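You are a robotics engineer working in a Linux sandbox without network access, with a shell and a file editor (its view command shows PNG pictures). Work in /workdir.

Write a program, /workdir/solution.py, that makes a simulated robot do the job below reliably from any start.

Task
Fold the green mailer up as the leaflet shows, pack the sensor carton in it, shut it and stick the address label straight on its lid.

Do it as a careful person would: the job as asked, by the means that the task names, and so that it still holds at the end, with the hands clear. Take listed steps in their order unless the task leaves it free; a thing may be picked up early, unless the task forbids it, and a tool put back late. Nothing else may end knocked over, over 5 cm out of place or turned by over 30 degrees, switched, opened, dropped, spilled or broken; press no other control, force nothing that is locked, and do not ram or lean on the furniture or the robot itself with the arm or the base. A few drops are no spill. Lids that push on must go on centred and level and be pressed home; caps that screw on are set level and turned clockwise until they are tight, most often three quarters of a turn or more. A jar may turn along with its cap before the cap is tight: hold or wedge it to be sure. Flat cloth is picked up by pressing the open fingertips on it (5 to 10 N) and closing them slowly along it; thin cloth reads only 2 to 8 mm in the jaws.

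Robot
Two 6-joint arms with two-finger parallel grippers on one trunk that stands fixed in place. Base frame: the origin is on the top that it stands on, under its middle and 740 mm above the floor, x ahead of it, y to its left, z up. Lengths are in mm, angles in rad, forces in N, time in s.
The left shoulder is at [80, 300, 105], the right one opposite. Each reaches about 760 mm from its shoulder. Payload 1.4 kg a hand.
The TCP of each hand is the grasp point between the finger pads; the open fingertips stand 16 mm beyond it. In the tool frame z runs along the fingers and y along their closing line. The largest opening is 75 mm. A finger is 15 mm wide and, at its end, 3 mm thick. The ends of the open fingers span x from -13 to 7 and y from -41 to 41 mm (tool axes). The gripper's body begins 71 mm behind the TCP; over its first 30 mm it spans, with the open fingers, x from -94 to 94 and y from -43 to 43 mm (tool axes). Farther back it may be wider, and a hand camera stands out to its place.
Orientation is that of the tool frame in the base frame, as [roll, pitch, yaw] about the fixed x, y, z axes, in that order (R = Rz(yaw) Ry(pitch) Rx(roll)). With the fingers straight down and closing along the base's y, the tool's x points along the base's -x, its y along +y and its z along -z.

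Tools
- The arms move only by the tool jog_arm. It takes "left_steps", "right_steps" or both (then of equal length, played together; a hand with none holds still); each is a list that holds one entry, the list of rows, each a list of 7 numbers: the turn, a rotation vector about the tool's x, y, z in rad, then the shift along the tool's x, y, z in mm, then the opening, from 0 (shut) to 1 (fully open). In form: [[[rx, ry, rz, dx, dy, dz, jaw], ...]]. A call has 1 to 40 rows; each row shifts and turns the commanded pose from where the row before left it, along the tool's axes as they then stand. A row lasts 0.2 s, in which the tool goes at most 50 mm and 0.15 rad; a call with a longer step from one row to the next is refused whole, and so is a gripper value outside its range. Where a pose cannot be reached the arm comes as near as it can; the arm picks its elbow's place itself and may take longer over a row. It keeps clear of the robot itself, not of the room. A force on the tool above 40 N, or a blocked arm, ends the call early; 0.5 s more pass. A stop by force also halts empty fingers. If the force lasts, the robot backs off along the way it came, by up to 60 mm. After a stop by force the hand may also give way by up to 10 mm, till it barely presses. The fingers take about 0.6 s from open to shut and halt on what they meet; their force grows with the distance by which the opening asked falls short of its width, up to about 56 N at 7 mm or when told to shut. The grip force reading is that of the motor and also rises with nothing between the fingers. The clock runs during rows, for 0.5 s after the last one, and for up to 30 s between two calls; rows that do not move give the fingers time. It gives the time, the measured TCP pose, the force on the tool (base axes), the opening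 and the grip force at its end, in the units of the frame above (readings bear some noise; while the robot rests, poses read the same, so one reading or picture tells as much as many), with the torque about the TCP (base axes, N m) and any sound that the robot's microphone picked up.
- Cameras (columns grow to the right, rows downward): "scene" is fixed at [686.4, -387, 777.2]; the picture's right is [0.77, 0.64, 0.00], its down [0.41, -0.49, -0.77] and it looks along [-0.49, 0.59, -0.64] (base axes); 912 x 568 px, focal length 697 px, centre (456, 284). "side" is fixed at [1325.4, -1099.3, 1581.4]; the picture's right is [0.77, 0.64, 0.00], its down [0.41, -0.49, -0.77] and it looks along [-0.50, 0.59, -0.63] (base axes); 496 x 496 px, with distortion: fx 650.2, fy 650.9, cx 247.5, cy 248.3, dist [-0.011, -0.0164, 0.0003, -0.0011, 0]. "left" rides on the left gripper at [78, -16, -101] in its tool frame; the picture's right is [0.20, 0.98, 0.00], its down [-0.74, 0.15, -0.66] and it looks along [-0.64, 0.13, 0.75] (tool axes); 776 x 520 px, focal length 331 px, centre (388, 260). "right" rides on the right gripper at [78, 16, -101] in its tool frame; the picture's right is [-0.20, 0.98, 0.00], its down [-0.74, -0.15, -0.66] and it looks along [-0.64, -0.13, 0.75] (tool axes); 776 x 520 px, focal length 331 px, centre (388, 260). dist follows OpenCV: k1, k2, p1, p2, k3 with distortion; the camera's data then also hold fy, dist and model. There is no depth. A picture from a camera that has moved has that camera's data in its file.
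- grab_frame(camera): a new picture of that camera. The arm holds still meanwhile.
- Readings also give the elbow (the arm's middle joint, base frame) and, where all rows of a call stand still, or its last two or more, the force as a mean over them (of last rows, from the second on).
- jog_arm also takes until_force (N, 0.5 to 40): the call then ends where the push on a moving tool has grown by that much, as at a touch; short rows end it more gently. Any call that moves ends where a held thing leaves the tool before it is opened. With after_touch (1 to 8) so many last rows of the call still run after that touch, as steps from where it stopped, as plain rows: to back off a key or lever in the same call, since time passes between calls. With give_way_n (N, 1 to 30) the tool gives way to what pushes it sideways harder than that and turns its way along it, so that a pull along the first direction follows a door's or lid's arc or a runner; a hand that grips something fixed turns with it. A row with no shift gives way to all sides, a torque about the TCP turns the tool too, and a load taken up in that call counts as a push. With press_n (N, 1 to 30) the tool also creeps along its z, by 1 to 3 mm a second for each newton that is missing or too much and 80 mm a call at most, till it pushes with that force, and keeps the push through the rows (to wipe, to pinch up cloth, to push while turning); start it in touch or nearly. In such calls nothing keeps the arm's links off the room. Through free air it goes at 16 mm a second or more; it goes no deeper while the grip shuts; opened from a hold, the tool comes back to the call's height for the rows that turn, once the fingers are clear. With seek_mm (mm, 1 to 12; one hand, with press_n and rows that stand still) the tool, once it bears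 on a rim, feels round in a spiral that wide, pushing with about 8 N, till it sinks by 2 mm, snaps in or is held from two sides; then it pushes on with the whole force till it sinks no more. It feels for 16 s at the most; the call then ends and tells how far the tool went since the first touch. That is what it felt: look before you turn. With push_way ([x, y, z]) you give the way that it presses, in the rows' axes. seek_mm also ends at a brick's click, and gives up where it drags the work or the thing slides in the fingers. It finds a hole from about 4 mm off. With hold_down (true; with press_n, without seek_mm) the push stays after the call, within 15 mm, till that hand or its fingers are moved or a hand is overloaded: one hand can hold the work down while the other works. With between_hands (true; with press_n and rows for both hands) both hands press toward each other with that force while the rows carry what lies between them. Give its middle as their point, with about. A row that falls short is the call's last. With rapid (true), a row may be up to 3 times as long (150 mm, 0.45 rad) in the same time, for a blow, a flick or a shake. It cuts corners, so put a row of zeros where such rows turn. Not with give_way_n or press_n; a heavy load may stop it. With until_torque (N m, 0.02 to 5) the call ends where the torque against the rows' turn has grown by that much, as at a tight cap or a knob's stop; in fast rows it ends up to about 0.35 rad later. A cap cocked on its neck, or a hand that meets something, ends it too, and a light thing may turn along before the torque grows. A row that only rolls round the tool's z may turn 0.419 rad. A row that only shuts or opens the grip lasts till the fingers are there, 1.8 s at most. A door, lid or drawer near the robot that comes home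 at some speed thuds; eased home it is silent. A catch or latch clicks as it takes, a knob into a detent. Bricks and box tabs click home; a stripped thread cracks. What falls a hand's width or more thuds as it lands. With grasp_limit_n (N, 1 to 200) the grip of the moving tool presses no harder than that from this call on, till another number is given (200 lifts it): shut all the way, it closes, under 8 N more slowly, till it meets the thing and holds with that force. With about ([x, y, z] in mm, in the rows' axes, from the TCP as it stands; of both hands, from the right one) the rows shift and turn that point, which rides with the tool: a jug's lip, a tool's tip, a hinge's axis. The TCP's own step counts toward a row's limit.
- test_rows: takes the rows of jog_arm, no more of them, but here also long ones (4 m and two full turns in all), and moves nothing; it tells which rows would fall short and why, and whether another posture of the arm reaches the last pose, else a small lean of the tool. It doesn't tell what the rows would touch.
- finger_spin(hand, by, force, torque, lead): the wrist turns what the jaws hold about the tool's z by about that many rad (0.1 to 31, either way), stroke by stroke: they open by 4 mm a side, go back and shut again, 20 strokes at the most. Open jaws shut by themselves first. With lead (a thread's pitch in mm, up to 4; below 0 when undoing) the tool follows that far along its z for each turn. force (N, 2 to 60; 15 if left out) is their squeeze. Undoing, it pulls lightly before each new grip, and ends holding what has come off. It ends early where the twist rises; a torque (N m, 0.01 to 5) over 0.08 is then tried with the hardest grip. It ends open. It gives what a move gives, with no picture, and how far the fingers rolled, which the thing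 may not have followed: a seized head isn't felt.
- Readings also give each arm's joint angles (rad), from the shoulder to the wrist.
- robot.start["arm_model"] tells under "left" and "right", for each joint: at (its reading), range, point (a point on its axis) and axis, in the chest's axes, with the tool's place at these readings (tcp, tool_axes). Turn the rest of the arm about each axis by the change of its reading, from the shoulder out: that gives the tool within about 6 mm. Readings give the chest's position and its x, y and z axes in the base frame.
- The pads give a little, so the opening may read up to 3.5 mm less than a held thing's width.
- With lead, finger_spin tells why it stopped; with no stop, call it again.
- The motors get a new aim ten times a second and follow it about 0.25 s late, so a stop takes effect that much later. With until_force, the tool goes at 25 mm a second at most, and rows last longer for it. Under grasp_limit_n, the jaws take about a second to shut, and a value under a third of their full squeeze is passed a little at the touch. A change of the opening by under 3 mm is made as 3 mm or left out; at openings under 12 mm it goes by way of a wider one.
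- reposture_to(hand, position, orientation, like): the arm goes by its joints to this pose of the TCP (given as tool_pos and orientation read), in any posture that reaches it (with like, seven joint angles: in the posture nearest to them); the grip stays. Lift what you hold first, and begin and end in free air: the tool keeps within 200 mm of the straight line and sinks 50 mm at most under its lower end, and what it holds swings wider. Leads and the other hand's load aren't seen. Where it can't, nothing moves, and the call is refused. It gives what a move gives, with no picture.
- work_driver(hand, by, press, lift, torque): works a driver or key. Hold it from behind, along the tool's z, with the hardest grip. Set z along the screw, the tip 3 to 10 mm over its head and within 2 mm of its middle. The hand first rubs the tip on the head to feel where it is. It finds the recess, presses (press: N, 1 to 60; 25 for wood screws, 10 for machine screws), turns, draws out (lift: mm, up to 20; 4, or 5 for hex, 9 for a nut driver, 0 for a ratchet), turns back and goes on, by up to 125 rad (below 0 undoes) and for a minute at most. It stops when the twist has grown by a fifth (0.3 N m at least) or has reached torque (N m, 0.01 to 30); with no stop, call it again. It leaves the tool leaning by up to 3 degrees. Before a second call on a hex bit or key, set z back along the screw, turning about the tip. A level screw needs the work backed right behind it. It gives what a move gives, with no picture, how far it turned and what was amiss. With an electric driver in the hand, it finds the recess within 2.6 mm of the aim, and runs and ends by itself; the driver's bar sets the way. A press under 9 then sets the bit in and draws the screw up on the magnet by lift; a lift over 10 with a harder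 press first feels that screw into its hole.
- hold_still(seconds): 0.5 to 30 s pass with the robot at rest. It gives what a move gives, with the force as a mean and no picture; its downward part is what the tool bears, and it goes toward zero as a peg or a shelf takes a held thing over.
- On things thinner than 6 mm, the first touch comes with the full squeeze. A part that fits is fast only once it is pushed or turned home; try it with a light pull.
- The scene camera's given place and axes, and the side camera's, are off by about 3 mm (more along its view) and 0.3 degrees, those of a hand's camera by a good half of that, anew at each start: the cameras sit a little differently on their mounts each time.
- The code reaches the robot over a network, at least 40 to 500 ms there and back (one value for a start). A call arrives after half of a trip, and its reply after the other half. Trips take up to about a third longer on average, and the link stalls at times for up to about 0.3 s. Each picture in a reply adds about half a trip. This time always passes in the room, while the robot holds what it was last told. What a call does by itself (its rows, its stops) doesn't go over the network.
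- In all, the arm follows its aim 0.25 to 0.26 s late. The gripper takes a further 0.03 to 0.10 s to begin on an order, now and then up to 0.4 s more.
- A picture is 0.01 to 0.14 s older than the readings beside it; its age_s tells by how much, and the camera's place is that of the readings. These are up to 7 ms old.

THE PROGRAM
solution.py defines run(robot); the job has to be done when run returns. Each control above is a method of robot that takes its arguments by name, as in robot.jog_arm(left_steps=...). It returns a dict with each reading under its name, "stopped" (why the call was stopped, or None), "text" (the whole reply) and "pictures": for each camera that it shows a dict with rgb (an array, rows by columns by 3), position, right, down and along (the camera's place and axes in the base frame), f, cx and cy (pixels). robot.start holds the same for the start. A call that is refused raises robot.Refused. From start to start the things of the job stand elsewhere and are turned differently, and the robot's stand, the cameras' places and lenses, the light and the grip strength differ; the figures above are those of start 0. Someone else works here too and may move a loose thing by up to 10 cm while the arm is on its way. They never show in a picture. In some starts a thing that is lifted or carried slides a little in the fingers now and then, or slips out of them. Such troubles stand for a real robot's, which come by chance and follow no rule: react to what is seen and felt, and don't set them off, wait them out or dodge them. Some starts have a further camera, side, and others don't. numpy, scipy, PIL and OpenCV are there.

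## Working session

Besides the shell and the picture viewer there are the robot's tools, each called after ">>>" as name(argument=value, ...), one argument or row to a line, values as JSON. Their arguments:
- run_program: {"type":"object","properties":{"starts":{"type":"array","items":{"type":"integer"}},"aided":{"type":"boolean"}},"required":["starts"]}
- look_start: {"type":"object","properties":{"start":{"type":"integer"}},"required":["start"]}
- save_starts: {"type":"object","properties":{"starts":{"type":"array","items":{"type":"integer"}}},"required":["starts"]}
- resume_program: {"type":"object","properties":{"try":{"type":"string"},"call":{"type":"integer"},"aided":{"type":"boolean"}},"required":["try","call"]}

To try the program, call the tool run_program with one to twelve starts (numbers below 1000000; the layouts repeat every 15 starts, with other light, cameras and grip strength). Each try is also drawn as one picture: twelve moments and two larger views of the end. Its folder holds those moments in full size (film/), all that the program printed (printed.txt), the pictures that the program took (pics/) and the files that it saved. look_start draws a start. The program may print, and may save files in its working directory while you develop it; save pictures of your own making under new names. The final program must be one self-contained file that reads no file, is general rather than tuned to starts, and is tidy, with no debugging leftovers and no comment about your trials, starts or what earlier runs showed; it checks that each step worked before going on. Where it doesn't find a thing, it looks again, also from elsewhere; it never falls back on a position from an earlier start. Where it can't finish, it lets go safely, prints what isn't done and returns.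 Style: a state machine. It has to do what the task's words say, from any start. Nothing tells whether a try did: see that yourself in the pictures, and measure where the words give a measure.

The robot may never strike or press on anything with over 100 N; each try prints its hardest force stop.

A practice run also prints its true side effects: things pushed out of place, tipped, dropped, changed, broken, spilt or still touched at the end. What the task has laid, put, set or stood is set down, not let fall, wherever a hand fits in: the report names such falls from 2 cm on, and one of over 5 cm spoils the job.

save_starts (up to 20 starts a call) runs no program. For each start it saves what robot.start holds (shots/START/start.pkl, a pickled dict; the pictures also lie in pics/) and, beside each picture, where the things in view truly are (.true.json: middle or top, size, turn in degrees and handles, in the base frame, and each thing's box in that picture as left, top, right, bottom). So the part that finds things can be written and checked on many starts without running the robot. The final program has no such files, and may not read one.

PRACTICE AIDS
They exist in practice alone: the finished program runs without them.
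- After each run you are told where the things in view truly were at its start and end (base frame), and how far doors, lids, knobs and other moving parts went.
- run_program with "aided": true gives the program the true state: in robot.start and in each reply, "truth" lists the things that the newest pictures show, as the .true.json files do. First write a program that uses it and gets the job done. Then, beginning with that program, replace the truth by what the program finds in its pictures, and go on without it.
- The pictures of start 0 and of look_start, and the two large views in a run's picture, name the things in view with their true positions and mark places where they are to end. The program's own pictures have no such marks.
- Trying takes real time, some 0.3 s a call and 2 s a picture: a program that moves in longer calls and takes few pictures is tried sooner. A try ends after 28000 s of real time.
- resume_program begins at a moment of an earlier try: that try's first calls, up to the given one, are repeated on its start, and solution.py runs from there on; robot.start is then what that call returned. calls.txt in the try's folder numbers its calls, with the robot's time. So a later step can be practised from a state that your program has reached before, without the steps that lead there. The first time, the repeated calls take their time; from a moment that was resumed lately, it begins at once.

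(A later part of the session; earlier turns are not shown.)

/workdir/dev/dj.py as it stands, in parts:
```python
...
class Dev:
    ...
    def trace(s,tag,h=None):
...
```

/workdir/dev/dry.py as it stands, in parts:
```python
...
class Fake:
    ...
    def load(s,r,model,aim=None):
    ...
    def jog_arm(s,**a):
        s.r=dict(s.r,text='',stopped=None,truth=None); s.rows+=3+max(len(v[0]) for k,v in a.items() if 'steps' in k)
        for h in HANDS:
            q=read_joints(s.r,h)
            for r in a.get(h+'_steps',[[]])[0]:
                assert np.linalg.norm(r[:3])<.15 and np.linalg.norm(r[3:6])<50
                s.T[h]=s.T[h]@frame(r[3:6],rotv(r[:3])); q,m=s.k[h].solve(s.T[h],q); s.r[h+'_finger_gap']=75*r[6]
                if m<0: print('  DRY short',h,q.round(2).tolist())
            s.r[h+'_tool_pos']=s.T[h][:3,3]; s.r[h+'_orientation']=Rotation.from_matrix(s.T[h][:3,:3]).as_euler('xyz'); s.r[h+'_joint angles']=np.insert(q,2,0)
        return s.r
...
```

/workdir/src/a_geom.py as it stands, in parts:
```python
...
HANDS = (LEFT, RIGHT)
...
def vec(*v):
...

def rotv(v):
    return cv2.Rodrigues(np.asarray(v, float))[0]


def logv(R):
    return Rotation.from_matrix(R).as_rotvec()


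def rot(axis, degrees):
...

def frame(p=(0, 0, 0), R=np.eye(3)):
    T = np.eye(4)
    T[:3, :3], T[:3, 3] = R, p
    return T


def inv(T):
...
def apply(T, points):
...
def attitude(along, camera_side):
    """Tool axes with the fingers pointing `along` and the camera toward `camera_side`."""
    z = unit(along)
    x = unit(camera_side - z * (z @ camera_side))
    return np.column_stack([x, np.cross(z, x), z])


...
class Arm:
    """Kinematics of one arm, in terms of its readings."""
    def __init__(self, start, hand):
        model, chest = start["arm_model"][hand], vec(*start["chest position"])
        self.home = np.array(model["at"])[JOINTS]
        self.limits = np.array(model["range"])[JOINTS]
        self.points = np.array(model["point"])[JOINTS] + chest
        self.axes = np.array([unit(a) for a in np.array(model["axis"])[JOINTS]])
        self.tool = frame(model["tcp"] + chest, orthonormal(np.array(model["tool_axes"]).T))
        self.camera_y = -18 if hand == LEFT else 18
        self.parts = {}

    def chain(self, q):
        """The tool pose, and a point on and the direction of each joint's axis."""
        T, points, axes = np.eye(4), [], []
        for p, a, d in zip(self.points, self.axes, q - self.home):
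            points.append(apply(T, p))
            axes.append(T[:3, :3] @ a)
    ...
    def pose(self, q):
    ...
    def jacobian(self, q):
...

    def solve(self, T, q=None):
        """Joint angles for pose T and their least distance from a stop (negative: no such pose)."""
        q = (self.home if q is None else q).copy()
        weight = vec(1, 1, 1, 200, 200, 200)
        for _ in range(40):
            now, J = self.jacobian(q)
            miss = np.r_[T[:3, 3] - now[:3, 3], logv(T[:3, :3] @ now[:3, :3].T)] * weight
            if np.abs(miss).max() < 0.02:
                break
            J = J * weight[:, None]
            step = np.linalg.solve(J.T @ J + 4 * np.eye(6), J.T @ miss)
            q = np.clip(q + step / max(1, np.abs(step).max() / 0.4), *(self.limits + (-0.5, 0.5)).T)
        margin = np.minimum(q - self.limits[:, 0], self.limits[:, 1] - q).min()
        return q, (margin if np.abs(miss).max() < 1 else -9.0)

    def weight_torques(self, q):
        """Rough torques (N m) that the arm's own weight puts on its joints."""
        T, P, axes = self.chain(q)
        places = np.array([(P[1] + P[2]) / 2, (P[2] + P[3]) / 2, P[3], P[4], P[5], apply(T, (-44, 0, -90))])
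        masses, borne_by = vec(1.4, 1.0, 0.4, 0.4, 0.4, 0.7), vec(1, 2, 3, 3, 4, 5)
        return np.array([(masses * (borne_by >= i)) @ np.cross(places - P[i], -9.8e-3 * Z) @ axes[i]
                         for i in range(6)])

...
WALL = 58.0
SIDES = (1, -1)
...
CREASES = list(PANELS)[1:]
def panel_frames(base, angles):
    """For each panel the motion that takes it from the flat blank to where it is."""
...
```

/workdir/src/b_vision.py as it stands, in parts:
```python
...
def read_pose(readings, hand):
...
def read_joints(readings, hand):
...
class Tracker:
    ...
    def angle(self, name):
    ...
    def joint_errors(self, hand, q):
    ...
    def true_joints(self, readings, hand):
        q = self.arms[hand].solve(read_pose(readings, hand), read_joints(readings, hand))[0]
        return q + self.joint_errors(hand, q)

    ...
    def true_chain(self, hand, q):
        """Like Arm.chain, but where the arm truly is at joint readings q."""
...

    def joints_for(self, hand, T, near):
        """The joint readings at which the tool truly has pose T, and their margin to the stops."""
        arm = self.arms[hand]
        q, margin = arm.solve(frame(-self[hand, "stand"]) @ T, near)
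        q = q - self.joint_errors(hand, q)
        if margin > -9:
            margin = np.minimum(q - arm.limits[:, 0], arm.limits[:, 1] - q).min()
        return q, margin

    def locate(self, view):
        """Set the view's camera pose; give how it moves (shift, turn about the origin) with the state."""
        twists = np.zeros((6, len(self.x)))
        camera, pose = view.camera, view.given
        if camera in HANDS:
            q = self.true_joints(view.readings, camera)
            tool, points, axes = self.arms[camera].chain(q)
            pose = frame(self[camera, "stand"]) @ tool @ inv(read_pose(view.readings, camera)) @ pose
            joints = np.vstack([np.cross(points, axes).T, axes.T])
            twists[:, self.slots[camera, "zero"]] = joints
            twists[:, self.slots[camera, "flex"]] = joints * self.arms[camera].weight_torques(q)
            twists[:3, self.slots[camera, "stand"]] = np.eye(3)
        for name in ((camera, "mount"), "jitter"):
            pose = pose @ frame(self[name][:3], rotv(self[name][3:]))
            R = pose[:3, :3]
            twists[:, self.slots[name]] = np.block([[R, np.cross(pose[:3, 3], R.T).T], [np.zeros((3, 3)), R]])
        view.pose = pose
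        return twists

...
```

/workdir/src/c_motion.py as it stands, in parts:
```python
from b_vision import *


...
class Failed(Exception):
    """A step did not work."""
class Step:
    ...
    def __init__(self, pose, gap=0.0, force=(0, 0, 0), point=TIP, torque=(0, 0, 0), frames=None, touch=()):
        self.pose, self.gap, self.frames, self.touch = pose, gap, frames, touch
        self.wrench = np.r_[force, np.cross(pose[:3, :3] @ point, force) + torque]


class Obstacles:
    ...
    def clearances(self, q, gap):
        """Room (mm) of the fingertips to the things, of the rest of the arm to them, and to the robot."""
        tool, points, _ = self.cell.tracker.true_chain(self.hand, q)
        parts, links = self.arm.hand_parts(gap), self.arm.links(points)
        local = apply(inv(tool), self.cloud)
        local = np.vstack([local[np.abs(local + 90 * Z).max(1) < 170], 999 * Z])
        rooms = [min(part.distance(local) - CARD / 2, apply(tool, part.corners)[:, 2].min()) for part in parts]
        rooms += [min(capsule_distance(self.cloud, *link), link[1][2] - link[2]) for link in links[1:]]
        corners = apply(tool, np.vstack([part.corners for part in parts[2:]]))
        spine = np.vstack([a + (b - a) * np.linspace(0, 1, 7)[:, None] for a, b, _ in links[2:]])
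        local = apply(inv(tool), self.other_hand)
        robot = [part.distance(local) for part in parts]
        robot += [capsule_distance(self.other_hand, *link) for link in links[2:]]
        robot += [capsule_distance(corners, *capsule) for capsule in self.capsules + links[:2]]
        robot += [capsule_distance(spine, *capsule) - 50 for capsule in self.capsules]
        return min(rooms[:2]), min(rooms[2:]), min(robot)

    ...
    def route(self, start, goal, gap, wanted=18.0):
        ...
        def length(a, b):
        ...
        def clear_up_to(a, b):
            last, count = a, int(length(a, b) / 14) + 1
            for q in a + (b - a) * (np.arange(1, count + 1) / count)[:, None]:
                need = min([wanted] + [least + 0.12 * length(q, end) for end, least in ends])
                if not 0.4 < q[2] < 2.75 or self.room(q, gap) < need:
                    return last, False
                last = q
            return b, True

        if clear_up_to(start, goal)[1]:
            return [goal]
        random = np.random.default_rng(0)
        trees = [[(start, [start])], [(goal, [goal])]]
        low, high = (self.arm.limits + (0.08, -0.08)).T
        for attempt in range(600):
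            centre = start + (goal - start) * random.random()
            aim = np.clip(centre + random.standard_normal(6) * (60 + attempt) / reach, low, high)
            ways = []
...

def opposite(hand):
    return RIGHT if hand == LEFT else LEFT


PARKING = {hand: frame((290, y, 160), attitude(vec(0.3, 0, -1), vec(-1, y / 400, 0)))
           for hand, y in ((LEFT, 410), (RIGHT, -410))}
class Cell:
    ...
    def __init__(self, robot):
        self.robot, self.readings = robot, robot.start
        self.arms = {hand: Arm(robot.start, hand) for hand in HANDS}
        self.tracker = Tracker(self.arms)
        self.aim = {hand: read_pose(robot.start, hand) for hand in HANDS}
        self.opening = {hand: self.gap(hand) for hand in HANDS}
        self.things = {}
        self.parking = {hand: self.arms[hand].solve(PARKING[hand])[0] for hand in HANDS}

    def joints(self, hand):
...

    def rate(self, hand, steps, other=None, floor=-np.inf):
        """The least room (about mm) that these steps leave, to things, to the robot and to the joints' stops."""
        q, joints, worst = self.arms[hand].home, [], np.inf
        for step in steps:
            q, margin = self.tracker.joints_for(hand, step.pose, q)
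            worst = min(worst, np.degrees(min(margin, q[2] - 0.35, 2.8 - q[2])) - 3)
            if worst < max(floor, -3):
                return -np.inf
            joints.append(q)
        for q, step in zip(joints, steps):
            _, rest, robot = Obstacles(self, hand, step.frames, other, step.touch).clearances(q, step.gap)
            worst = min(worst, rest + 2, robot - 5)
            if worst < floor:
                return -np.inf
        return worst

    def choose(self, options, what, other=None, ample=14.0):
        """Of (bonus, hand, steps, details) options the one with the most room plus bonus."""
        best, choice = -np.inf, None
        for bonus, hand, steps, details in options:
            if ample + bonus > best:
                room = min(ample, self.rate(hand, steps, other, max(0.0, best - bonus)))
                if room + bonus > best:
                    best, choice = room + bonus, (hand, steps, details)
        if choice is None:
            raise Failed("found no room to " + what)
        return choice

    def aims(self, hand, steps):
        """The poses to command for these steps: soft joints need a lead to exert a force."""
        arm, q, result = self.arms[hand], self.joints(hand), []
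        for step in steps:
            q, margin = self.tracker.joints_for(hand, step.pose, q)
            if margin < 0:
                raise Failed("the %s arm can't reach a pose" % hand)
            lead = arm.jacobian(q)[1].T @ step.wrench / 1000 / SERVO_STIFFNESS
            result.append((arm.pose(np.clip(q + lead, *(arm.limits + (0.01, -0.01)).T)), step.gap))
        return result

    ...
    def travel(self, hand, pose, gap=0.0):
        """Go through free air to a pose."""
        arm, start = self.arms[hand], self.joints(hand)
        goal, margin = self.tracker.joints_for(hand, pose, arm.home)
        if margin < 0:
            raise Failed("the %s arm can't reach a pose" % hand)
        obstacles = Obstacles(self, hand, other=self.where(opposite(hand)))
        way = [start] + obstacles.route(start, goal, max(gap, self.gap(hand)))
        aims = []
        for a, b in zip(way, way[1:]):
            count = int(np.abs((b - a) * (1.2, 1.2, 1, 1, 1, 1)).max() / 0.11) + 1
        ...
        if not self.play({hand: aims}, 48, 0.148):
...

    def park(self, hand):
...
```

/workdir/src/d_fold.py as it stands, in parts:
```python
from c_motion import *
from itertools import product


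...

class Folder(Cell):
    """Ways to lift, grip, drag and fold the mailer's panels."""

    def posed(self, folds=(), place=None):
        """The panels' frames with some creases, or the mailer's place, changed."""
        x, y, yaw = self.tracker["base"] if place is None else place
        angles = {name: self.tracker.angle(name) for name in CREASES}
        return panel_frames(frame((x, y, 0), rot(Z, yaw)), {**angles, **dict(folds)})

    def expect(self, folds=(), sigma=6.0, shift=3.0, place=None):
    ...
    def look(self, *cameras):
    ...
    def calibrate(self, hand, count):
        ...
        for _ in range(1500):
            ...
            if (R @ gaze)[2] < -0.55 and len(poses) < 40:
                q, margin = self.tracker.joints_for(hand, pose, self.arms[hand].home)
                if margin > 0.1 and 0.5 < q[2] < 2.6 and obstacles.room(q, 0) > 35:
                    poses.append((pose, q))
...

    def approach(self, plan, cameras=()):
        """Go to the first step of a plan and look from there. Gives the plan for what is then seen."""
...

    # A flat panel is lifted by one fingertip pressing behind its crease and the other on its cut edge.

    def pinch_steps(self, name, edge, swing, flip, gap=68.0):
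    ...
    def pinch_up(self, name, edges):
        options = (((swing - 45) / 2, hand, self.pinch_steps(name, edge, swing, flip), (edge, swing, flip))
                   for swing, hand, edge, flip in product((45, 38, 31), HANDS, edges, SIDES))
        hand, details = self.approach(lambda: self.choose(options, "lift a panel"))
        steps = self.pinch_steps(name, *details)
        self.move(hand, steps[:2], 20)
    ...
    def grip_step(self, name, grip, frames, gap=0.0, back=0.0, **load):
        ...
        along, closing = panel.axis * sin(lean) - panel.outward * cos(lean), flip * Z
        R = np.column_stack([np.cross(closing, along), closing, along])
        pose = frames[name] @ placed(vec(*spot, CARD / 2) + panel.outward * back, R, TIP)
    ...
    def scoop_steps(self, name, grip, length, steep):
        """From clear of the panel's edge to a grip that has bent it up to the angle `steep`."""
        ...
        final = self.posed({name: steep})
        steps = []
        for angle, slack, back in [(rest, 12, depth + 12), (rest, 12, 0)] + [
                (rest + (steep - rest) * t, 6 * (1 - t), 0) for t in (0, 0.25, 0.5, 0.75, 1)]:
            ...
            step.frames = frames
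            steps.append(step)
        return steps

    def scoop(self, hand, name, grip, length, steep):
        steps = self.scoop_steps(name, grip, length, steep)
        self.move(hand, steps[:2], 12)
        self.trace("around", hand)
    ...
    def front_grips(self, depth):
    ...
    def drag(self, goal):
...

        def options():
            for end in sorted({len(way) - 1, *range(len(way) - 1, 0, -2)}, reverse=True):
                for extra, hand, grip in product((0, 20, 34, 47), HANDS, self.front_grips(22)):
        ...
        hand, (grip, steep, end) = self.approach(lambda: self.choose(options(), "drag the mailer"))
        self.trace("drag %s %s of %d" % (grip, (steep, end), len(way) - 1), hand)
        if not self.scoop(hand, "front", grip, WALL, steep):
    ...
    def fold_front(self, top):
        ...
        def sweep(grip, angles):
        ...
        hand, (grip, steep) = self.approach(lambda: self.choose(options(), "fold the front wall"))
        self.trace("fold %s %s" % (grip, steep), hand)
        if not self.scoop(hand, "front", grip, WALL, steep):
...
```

```bash
cd /workdir/src; python3 - <<'E'
s=open('a_geom.py').read()
old=s[s.index("    def solve(self, T, q=None):"):s.index("    def weight_torques")]
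new='''    def flat(self, point):
        """A place in the arm's plane at its home readings, as reach + 1j * height."""
        return (point - self.points[0]) @ self.radial + 1j * point[2]

    def solve_roughly(self, T):
        """Joint angles for pose T in closed form, good to a millimetre; None if it is too far."""
        wrist = apply(T, self.wrist) - self.points[0]
        swing = np.angle((wrist[0] + 1j * wrist[1]) / (self.radial[0] + 1j * self.radial[1]))
        R = rotv(-swing * Z) @ T[:3, :3] @ self.tool[:3, :3].T
        now, home = R @ self.axes[5], self.axes[5]
        yaw = np.arcsin(home @ self.axes[1]) - np.arcsin(np.clip(now @ self.axes[1], -1, 1))
        pitch = -np.angle((now @ self.radial + 1j * now[2]) / (home @ self.radial + 1j * home[2]))
        shoulder, elbow, knuckle, rest = self.plane
        goal = (np.hypot(*wrist[:2]) + 1j * (wrist[2] + self.points[0][2])
                - (rest - knuckle) * np.exp(-1j * pitch) - shoulder)
        upper, fore = elbow - shoulder, knuckle - elbow
        cosine = (abs(goal) ** 2 + abs(upper) ** 2 - abs(fore) ** 2) / (2 * abs(goal) * abs(upper))
        if abs(cosine) > 1:
            return None
        raised = goal / abs(goal) * abs(upper) * np.exp(1j * np.arccos(cosine))
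        first, second = -np.angle(raised / upper), -np.angle((goal - raised) / fore)
        rolled = (rotv(pitch * self.axes[1]) @ rotv(yaw * self.axes[4])).T @ R @ self.axes[4]
        roll = np.arctan2(rolled @ self.across, rolled @ self.axes[4])
        return self.home + (-swing, first, (second - first + 2) % (2 * np.pi) - 2, pitch - second, yaw, roll)

    def solve(self, T):
        q = self.solve_roughly(T)
        if q is not None and self.margin(q) > 0:
            now, J = self.jacobian(q)
            miss = np.r_[T[:3, 3] - now[:3, 3], 200 * logv(T[:3, :3] @ now[:3, :3].T)]
            J[3:] *= 200
            q = q + np.linalg.solve(J.T @ J + 4 * np.eye(6), J.T @ miss)
        return q

    def margin(self, q):
        """The least distance of the joints from their stops."""
        return -np.inf if q is None else np.minimum(q - self.limits[:, 0], self.limits[:, 1] - q).min()

'''
s=s.replace(old,new)
s=s.replace('''        self.parts = {}
''','''        self.parts = {}
        self.limits[2] = 0.35, 2.8  # the elbow neither straight nor folded onto the arm
        wrist = self.points[5] + self.axes[5] * ((self.points[4] - self.points[5]) @ self.axes[5])
        self.wrist = apply(inv(self.tool), wrist)
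        self.radial, self.across = np.cross(self.axes[1], Z), np.cross(self.axes[5], self.axes[4])
        self.plane = [self.flat(point) for point in (*self.points[1:4], wrist)]
''')
s=s.replace('''        return np.array([(masses * (borne_by >= i)) @ np.cross(places - P[i], -9.8e-3 * Z) @ axes[i]
                         for i in range(6)])''','''        borne = masses * (borne_by >= np.arange(6)[:, None])
        levers = borne @ places - borne.sum(1)[:, None] * P
        return 9.8e-3 * (levers[:, 0] * axes[:, 1] - levers[:, 1] * axes[:, 0])''')
s=s.replace('''    return Rotation.from_matrix(R).as_rotvec()
''','''    return Rotation.from_matrix(R).as_rotvec()
''')
s=s.replace('''def frame(p=(0, 0, 0), R=np.eye(3)):
    T = np.eye(4)
''','''def frame(p=(0, 0, 0), R=np.eye(3), blank=np.eye(4)):
    T = blank.copy()
''')
s=s.replace('''def rotv(v):''','''def cross(a, b):
    return vec(a[1] * b[2] - a[2] * b[1], a[2] * b[0] - a[0] * b[2], a[0] * b[1] - a[1] * b[0])


def rotv(v):''')
s=s.replace("np.column_stack([x, np.cross(z, x), z])","np.array([x, cross(z, x), z]).T")
open('a_geom.py','w').write(s)
s=open('b_vision.py').read()
s=s.replace("""        q = self.arms[hand].solve(read_pose(readings, hand), read_joints(readings, hand))[0]
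""","""        q = self.arms[hand].solve(read_pose(readings, hand))
        q = read_joints(readings, hand) if q is None else q
""")
old=s[s.index("    def joints_for"):s.index("    def locate")]
new='''    def joints_for(self, hand, T):
        """The joint readings at which the tool truly has pose T; None if there are none."""
        q = self.arms[hand].solve(frame(-self[hand, "stand"]) @ T)
        q = None if q is None else q - self.joint_errors(hand, q)
        return q if self.arms[hand].margin(q) > 0 else None

'''
s=s.replace(old,new)
open('b_vision.py','w').write(s)
s=open('c_motion.py').read()
s=s.replace("self.arms[hand].solve(PARKING[hand])[0]","self.arms[hand].solve(PARKING[hand])")
s=s.replace('''        q, joints, worst = self.arms[hand].home, [], np.inf
        for step in steps:
            q, margin = self.tracker.joints_for(hand, step.pose, q)
            worst = min(worst, np.degrees(min(margin, q[2] - 0.35, 2.8 - q[2])) - 3)
            if worst < max(floor, -3):
                return -np.inf
            joints.append(q)
        for q, step in zip(joints, steps):
''','''        arm, checked, worst = self.arms[hand], [], np.inf
        for step in steps:
            q = arm.solve_roughly(step.pose)
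            q = None if q is None else q - self.tracker[hand, "zero"]
            worst = min(worst, np.degrees(arm.margin(q)) - 3)
            if worst < floor:
                return -np.inf
            checked.append((q, step))
        for q, step in checked:
''')
s=s.replace("other=None, floor=-np.inf","other=None, floor=0.0")
s=s.replace('''        arm, q, result = self.arms[hand], self.joints(hand), []
        for step in steps:
            q, margin = self.tracker.joints_for(hand, step.pose, q)
            if margin < 0:
''','''        arm, result = self.arms[hand], []
        for step in steps:
            q = self.tracker.joints_for(hand, step.pose)
            if q is None:
''')
s=s.replace('''        goal, margin = self.tracker.joints_for(hand, pose, arm.home)
        if margin < 0:''','''        goal = self.tracker.joints_for(hand, pose)
        if goal is None:''')
s=s.replace("if not 0.4 < q[2] < 2.75 or self.room","if self.room")
s=s.replace("""        self.wrench = np.r_[force, np.cross(pose[:3, :3] @ point, force) + torque]
""","""        self.force, self.point, self.torque = force, point, torque

    def wrench(self):
        return np.r_[self.force, cross(self.pose[:3, :3] @ self.point, self.force) + self.torque]
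""").replace("step.wrench /","step.wrench() /")
s=s.replace('''        """Of (bonus, hand, steps, details) options the one with the most room plus bonus."""
        best, choice = -np.inf, None
        for bonus, hand, steps, details in options:
            if ample + bonus > best:
                room = min(ample, self.rate(hand, steps, other, max(0.0, best - bonus)))
                if room + bonus > best:
                    best, choice = room + bonus, (hand, steps, details)
''','''        """Of options (bonus, hand, details) the one whose `steps_of(*details)` leave most room plus bonus."""
        best, choice = -np.inf, None
        for bonus, hand, details in sorted(options, key=lambda option: -option[0]):
            if ample + bonus > best:
                room = min(ample, self.rate(hand, steps_of(*details), other, max(0.0, best - bonus)))
                if room + bonus > best:
                    best, choice = room + bonus, (hand, details)
''').replace("def choose(self, options, what,","def choose(self, what, steps_of, options,")
open('c_motion.py','w').write(s)
s=open('d_fold.py').read()
s=s.replace('''                q, margin = self.tracker.joints_for(hand, pose, self.arms[hand].home)
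                if margin > 0.1 and 0.5 < q[2] < 2.6 and obstacles.room(q, 0) > 35:''','''                q = self.arms[hand].solve(pose)
                if self.arms[hand].margin(q) > 0.15 and obstacles.room(q, 0) > 35:''')
s=s.replace('''        x, y, yaw = self.tracker["base"] if place is None else place
        angles = {name: self.tracker.angle(name) for name in CREASES}
        return panel_frames(frame((x, y, 0), rot(Z, yaw)), {**angles, **dict(folds)})
''','''        folds = dict(folds)
        return frames_at(*(self.tracker["base"] if place is None else place),
                         *(folds.get(name, self.tracker.angle(name)) for name in CREASES))
''')
s=s.replace('''class Folder(Cell):''','''@lru_cache(maxsize=500)
def frames_at(x, y, yaw, *angles):
    return panel_frames(frame((x, y, 0), rot(Z, yaw)), dict(zip(CREASES, angles)))


class Folder(Cell):''').replace("from itertools import product","from itertools import product\nfrom functools import lru_cache")
old=s[s.index("    def approach"):s.index("    # A flat panel is lifted")]
new='''    def approach(self, what, steps_of, options, cameras=()):
        """Choose a plan, go to its first step and look from there."""
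        hand, details = self.choose(what, steps_of, options)
        first = next(iter(steps_of(*details)))
        self.park(opposite(hand))
        self.travel(hand, first.pose, first.gap)
        self.look(hand, *cameras)
        return hand, details

'''
s=s.replace(old,new)
s=s.replace('''        options = (((swing - 45) / 2, hand, self.pinch_steps(name, edge, swing, flip), (edge, swing, flip))
                   for swing, hand, edge, flip in product((45, 38, 31), HANDS, edges, SIDES))
        hand, details = self.approach(lambda: self.choose(options, "lift a panel"))
''','''        options = [(swing / 2, hand, (edge, swing, flip))
                   for swing, hand, edge, flip in product((45, 38, 31), HANDS, edges, SIDES)]
        hand, details = self.approach("lift a panel", partial(self.pinch_steps, name), options)
''').replace("import lru_cache","import lru_cache, partial")
s=s.replace("R = np.column_stack([np.cross(closing, along), closing, along])","R = np.array([cross(closing, along), closing, along]).T")
s=s.replace('''        steps = []
        for angle, slack, back in''','''        for angle, slack, back in''').replace('''            steps.append(step)
        return steps
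''','''            yield step
''').replace("steps = self.scoop_steps(name, grip, length, steep)\n","steps = list(self.scoop_steps(name, grip, length, steep))\n")
old=s[s.index("        def options():\n            for end in"):s.index('        self.trace("drag %s')]
new='''        def steps_of(grip, steep, end):
            yield from islice(self.scoop_steps("front", grip, WALL, steep), 2)
            yield self.grip_step("front", grip, stages[end], 40, 36)
            yield from (self.grip_step("front", grip, frames) for frames in stages[end::-2])

        options = [(3 * end - extra / 8, hand, (grip, rest + extra, end)) for end, extra, hand, grip
                   in product(range(len(way) - 1, 0, -2), (0, 20, 34, 47), HANDS, self.front_grips(22))
                   if rest + extra <= max(rest, 85)]
        hand, (grip, steep, end) = self.approach("drag the mailer", steps_of, options)
'''
s=s.replace(old,new).replace("import product","import islice, product")
old=s[s.index("        def options():\n            for extra, hand"):s.index('        self.trace("fold %s')]
new='''        def steps_of(grip, steep):
            yield from islice(self.scoop_steps("front", grip, WALL, steep), 2)
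            yield from sweep(grip, (100, top))

        options = [(-extra / 8, hand, (grip, rest + extra))
                   for extra, hand, grip in product((0, 12, 24), HANDS, self.front_grips(28))]
        hand, (grip, steep) = self.approach("fold the front wall", steps_of, options)
'''
s=s.replace(old,new)
open('d_fold.py','w').write(s)
E
cd ../dev; python3 - <<'E'
s=open('dry.py').read()
s=s.replace("q,m=s.k[h].solve(s.T[h],q); s.r[h+'_finger_gap']=75*r[6]","q1=s.k[h].solve(s.T[h]); m=s.k[h].margin(q1); q=q if q1 is None else q1; s.r[h+'_finger_gap']=max(2.4,75*r[6])").replace("if m<0:","if m<-.03:")
open('dry.py','w').write(s)
from h import *
st=pickle.load(open('/workdir/shots/8/start.pkl','rb')); rng=np.random.default_rng(0)
for h in HANDS:
    a=Arm(st,h); E=[];t0=time.time()
    for i in range(2000):
        q=rng.uniform(*a.limits.T); T=a.pose(q)
        if (apply(T,a.wrist)-a.points[0])@(rot(Z,-np.degrees(q[0]-a.home[0]))@a.radial)<40 or abs(q[4]-1.57)>1.45: continue
        r=a.solve_roughly(T); s=a.solve(T)
        E.append((np.abs(r-q).max(),np.abs(a.pose(r)-T)[:3,3].max(),np.abs(a.pose(s)-T)[:3,3].max()) if r is not None else (9,9,9))
    print(np.percentile(E,[50,95,99,100],axis=0).round(3).tolist(),len(E))
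E
for s in 8 5 7 0; do python3 dry.py s$s 2>&1| grep -v "^  [a-z]* [lr] \[" | tail -7 | cut -c1-150; done
```

```text
[[0.0, 0.043, 0.0], [0.002, 0.074, 0.0], [6.283, 0.081, 0.06], [6.285, 0.087, 0.078]] 1413
[[1.333, 286.784, 162.643], [5.817, 854.424, 783.367], [6.283, 1160.237, 1029.81], [6.284, 1327.175, 1235.341]] 678
                          ~~~~~~~~~~~~~^^^^^^^^^^^^^^^^^^^^^^^^^^^^^^^^^^^^^^^^^^
  File "/workdir/src/d_fold.py", line 65, in approach
    self.travel(hand, first.pose, first.gap)
    ~~~~~~~~~~~^^^^^^^^^^^^^^^^^^^^^^^^^^^^^
  File "/workdir/src/c_motion.py", line 220, in travel
    raise Failed("the %s arm can't reach a pose" % hand)
c_motion.Failed: the right arm can't reach a pose
                          ~~~~~~~~~~~~~^^^^^^^^^^^^^^^^^^^^^^^^^^^^^^^^^^^^^^^^^^
  File "/workdir/src/d_fold.py", line 65, in approach
    self.travel(hand, first.pose, first.gap)
    ~~~~~~~~~~~^^^^^^^^^^^^^^^^^^^^^^^^^^^^^
  File "/workdir/src/c_motion.py", line 220, in travel
    raise Failed("the %s arm can't reach a pose" % hand)
c_motion.Failed: the right arm can't reach a pose
                          ~~~~~~~~~~~~~^^^^^^^^^^^^^^^^^^^^^^^^^^^^^^^^^^^^^^^^^^
  File "/workdir/src/d_fold.py", line 65, in approach
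    self.travel(hand, first.pose, first.gap)
    ~~~~~~~~~~~^^^^^^^^^^^^^^^^^^^^^^^^^^^^^
  File "/workdir/src/c_motion.py", line 220, in travel
    raise Failed("the %s arm can't reach a pose" % hand)
c_motion.Failed: the right arm can't reach a pose
                          ~~~~~~~~~~~~~^^^^^^^^^^^^^^^^^^^^^^^^^^^^^^^^^^^^^^^^^^
  File "/workdir/src/d_fold.py", line 65, in approach
    self.travel(hand, first.pose, first.gap)
    ~~~~~~~~~~~^^^^^^^^^^^^^^^^^^^^^^^^^^^^^
  File "/workdir/src/c_motion.py", line 220, in travel
    raise Failed("the %s arm can't reach a pose" % hand)
c_motion.Failed: the right arm can't reach a pose
```

```bash
cd /workdir/dev; python3 - <<'E'
import pickle
st=pickle.load(open('/workdir/shots/8/start.pkl','rb')); m=st['arm_model']['right']; print(m['axis'],m['range'])
E
```

```text
[[0.0, 0.0, 1.0], [-0.0071, 1.0, 0.0], [0.0, 0.0, 0.0], [-0.0071, 1.0, 0.0], [-0.0071, 1.0, 0.0], [-0.9996, -0.0071, 0.0266], [-0.0266, 0.0037, -0.9996]] [[-2.58309, 3.01942], [-1.53589, 2.05949], [0.0, 0.0], [0.03491, 3.05433], [-1.53589, 1.53589], [0.03491, 3.10669], [-2.05949, 2.05949]]
```

```bash
cd /workdir/src; python3 - <<'E'
s=open('a_geom.py').read()
s=s.replace("""        yaw = np.arcsin(home @ self.axes[1]) - np.arcsin(np.clip(now @ self.axes[1], -1, 1))
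""","""        yaw = np.arcsin(home @ self.axes[1]) - np.arcsin(np.clip(now @ self.axes[1], -1, 1))
        yaw *= np.sign(self.across @ self.axes[1])
""")
s=s.replace("return self.home + (-swing, first, (second - first + 2) % (2 * np.pi) - 2, pitch - second, yaw, roll)","""turns = vec(swing * self.axes[0][2], first, second - first, pitch - second, yaw, roll)
        return self.home + (turns + 4) % (2 * np.pi) - 4 + vec(0, 0, 0, 0, 0, 0)""")
s=s.replace("return self.home + (turns + 4) % (2 * np.pi) - 4 + vec(0, 0, 0, 0, 0, 0)","middle = self.limits.mean(1)\n        return middle + (self.home + turns - middle + np.pi) % (2 * np.pi) - np.pi")
open('a_geom.py','w').write(s)
E
cd ../dev; python3 - <<'E'
from h import *
st=pickle.load(open('/workdir/shots/8/start.pkl','rb')); rng=np.random.default_rng(0)
for h in HANDS:
    a=Arm(st,h); E=[];t0=time.time()
    for i in range(2000):
        q=rng.uniform(*a.limits.T); T=a.pose(q)
        if (apply(T,a.wrist)-a.points[0])@(rot(Z,a.axes[0][2]*np.degrees(q[0]-a.home[0]))@a.radial)<40 or abs(q[4]-1.57)>1.45: continue
        r=a.solve_roughly(T); s=a.solve(T)
        E.append((np.abs(r-q).max(),np.abs(a.pose(r)-T)[:3,3].max(),np.abs(a.pose(s)-T)[:3,3].max()) if r is not None else (9,9,9))
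    print(np.percentile(E,[50,99,100],axis=0).round(3).tolist(),len(E))
E
for s in 8 5 7 0; do python3 dry.py s$s 2>&1| grep -v "^  [a-z]* [lr] \[" | tail -7 | cut -c1-150; done
```

```text
[[0.0, 0.043, 0.0], [0.003, 0.081, 0.001], [0.009, 0.087, 0.007]] 1413
[[0.0, 0.049, 0.0], [0.001, 0.061, 0.0], [0.003, 0.061, 0.001]] 1426
  after drag 
  DRY short left [2.3, -1.16, 2.7, -1.77, 1.92, -1.27]
  DRY short left [2.22, -1.14, 2.75, -1.7, 1.94, -1.16]
  DRY short left [2.31, -1.17, 2.73, -1.73, 1.91, -1.26]
  fold ((86.5, 55), -30, 1) 48.400000000000006 l [103.   54.9  53.8] F[ 0. -0.  1.] gap 15.0/0 
  front 
dry ok, robot s 104.0 cpu 12.9
  lifted 
  drag ((92.5, -55), 20, 1) (np.float64(74.0), 13) of 13 l [ 98.6 -55.   41.9] F[-0. -0.  1.] gap 40.0/0 
  after drag 
  DRY short left [-1.36, -1.22, 2.71, -1.6, 0.22, 1.35]
  fold ((86.5, 55), -30, 1) 48.400000000000006 l [103.   54.9  53.8] F[-0. -0.  1.] gap 15.0/0 
  front 
dry ok, robot s 94.4 cpu 10.2
  lifted 
  drag ((92.5, 55), -30, 1) (np.float64(65.6), 13) of 13 l [104.1  55.   35.3] F[-0.  0. -0.] gap 40.0/0 
  after drag 
  fold ((86.5, 55), -30, 1) 48.400000000000006 l [103.   54.9  53.8] F[-0.  0. -0.] gap 15.0/0 
  front 
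dry ok, robot s 109.4 cpu 6.9
  lifted 
  drag ((92.5, 55), 0, 1) (np.float64(74.0), 16) of 16 l [98.7 55.  41.9] F[0. 0. 0.] gap 40.0/0 
  after drag 
  fold ((86.5, 55), -30, 1) 48.400000000000006 l [103.   54.9  53.8] F[0. 0. 0.] gap 15.0/0 
  front 
dry ok, robot s 98.4 cpu 4.1
```

```bash
cd /workdir/src; python3 - <<'E'
s=open('a_geom.py').read()
old=s[s.index("    def solve(self, T):"):s.index("    def margin(self, q):")]
s=s.replace(old,"").replace("def solve_roughly(self, T):","def solve(self, T):").replace("Joint angles for pose T in closed form, good to a millimetre; None if it is too far.","The joint angles for pose T, stops aside; None if it is too far.")
s=s.replace("""        self.limits[2] = 0.35, 2.8  # the elbow neither straight nor folded onto the arm
""","""        self.limits[1, 0] = -0.9    # the upper arm doesn't lean far back
        self.limits[2] = 0.35, 2.8  # the elbow is neither straight nor folded onto the arm
""")
open('a_geom.py','w').write(s)
s=open('c_motion.py').read()
s=s.replace("solve_roughly","solve")
old=s[s.index("        if clear_up_to(start, goal)[1]:"):s.index("def opposite")]
new='''        def shortened(way):
            result, at = [], 0
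            while at < len(way) - 1:
                at = next((i for i in range(len(way) - 1, at + 1, -1) if clear_up_to(way[at], way[i])[1]), at + 1)
                result.append(way[at])
            return result

        def drawn_back(q):
            pose = self.arm.pose(q)
            shifts = [-pose[:3, 2] * 45, 45 * Z, 80 * Z - pose[:3, 2] * 40, -pose[:3, 2] * 110]
            ends = [self.arm.solve(frame(shift) @ pose) for shift in shifts]
            return [[q]] + [[q, end] for end in ends if self.arm.margin(end) > 0.03 and clear_up_to(q, end)[1]]

        if clear_up_to(start, goal)[1]:
            return [goal]
        trees = [drawn_back(start), drawn_back(goal)]
        for first, second in sorted(product(*trees), key=lambda pair: len(pair[0] + pair[1])):
            if clear_up_to(first[-1], second[-1])[1]:
                return shortened(first + second[::-1])
        random = np.random.default_rng(0)
        low, high = (self.arm.limits + (0.08, -0.08)).T
        for attempt in range(500):
            centre = start + (goal - start) * random.random()
            aim = np.clip(centre + random.standard_normal(6) * (50 + attempt / 2) / reach, low, high)
            ways = []
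            for tree in trees if attempt % 2 else trees[::-1]:
                way = tree[length(np.array([way[-1] for way in tree]), aim).argmin()]
                aim, arrived = clear_up_to(way[-1], aim)
                if aim is way[-1]:
                    break
                tree.append(way + [aim])
                ways.append(tree[-1])
            if len(ways) == 2 and arrived:
                first, second = ways if attempt % 2 else ways[::-1]
                return shortened(first + second[-2::-1])
        raise Failed("found no free way for the %s arm" % self.hand)


'''
s=s.replace(old,new).replace("from b_vision import *","from b_vision import *\nfrom itertools import islice, product")
s=s.replace("""        return min(rooms[:2]), min(rooms[2:]), min(robot)""","""        robot.append((points[5] - points[0]) @ cross(axes[1], Z) - 60)
        return min(rooms[:2]), min(rooms[2:]), min(robot)""").replace("tool, points, _ = self.cell.tracker.true_chain(self.hand, q)","tool, points, axes = self.cell.tracker.true_chain(self.hand, q)")
open('c_motion.py','w').write(s)
E
cd ../dev; for s in 8 5 7 0 1 10; do python3 dry.py s$s 2>&1| grep -v "^  [a-z]* [lr] \[" | tail -7 | grep -v "^  [a-z ]*$"| cut -c1-70; done
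```

```text
  drag ((92.5, -55), 10, 1) (np.float64(65.6), 13) of 13 l [104.1 -55.
  fold ((86.5, 55), -30, 1) 48.400000000000006 l [103.   54.9  53.9] F
dry ok, robot s 93.4 cpu 6.8
  drag ((92.5, -55), 20, 1) (np.float64(74.0), 13) of 13 l [ 98.6 -55.
  fold ((86.5, 55), -30, 1) 48.400000000000006 l [103.   54.9  53.8] F
dry ok, robot s 91.60000000000001 cpu 3.4
  drag ((92.5, 55), -30, 1) (np.float64(65.6), 13) of 13 l [104.1  55.
  fold ((86.5, 55), -30, 1) 48.400000000000006 l [102.9  54.9  53.8] F
dry ok, robot s 98.0 cpu 6.5
  drag ((92.5, 55), 0, 1) (np.float64(74.0), 16) of 16 l [98.7 55.1 41
  fold ((86.5, 55), -30, 1) 48.400000000000006 l [102.9  54.9  53.8] F
dry ok, robot s 89.4 cpu 3.7
  drag ((92.5, 0), 10, 1) (np.float64(69.8), 14) of 14 l [101.5  -0.  
  fold ((86.5, 55), -30, 1) 48.400000000000006 l [103.   54.9  53.8] F
dry ok, robot s 89.60000000000001 cpu 4.0
  drag ((92.5, 0), -30, 1) (np.float64(69.8), 6) of 12 r [101.5  -0.1 
  drag ((92.5, 0), -40, 1) (np.float64(48.400000000000006), 6) of 6 l 
  fold ((86.5, 55), -30, 1) 48.400000000000006 l [103.   54.9  53.8] F
dry ok, robot s 105.80000000000001 cpu 3.5
```

```bash
cd /workdir; ls; ls src dev; wc -l src/*.py dev/*.py; cat solution.py; cat dev/exp.py
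```

```text
dev
pics
runs
shots
solution.py
src
start0
v
dev:
__pycache__
cal.pkl
cal.py
des.py
dj.py
dry.py
exp.py
flat.py
h.py
hand.py
lib.py
mont.py
prim.py
t1.py
t2.py
t3.py
t4.py
t5.py
t6.py
t7.py
t8.py
t9.py
tv.py
tv2.py

src:
__pycache__
a_geom.py
b_vision.py
c_motion.py
d_fold.py
  324 src/a_geom.py
  301 src/b_vision.py
  249 src/c_motion.py
  229 src/d_fold.py
   39 dev/cal.py
   16 dev/des.py
   25 dev/dj.py
   30 dev/dry.py
   17 dev/exp.py
   57 dev/flat.py
   60 dev/h.py
   16 dev/hand.py
  127 dev/lib.py
   19 dev/mont.py
   29 dev/prim.py
   12 dev/t1.py
   48 dev/t2.py
    8 dev/t3.py
   15 dev/t4.py
    7 dev/t5.py
   21 dev/t6.py
    9 dev/t7.py
   13 dev/t8.py
   14 dev/t9.py
   33 dev/tv.py
   16 dev/tv2.py
 1734 total
import sys; sys.path.insert(0,'/workdir/dev')
import exp
def run(robot): exp.run(robot)
from dj import *
from d_fold import *
def run(robot):
    c,p=begin(robot,cls=J)
    try: go(c,p)
    finally: p.save()
def go(c,p):
    t=c.tracker; c.truth_things()
    v=View('scene',p.start['pictures']['scene'],p.start); t.search_blank(v); t.update(v,3)
    c.verbose=False; c.calibrate(LEFT,4); c.park(LEFT); c.calibrate(RIGHT,3); c.park(RIGHT); c.look('scene'); c.verbose=True; checkpoint(c,'cal')
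    h,sw=c.pinch_up('front',[(114.5,v) for v in (0,-55,55)]); c.expect({'front':.6*sw},6,4); c.look('scene',h); c.trace('lifted'); checkpoint(c,'lift')
    for i in range(4):
        d=t['base']-WORK_PLACE
        if np.abs(d*(1,1,2)).max()<14: break
        c.drag(WORK_PLACE); c.trace('after drag')
    checkpoint(c,'drag')
    c.fold_front(142); c.trace('front'); checkpoint(c,'front')
```

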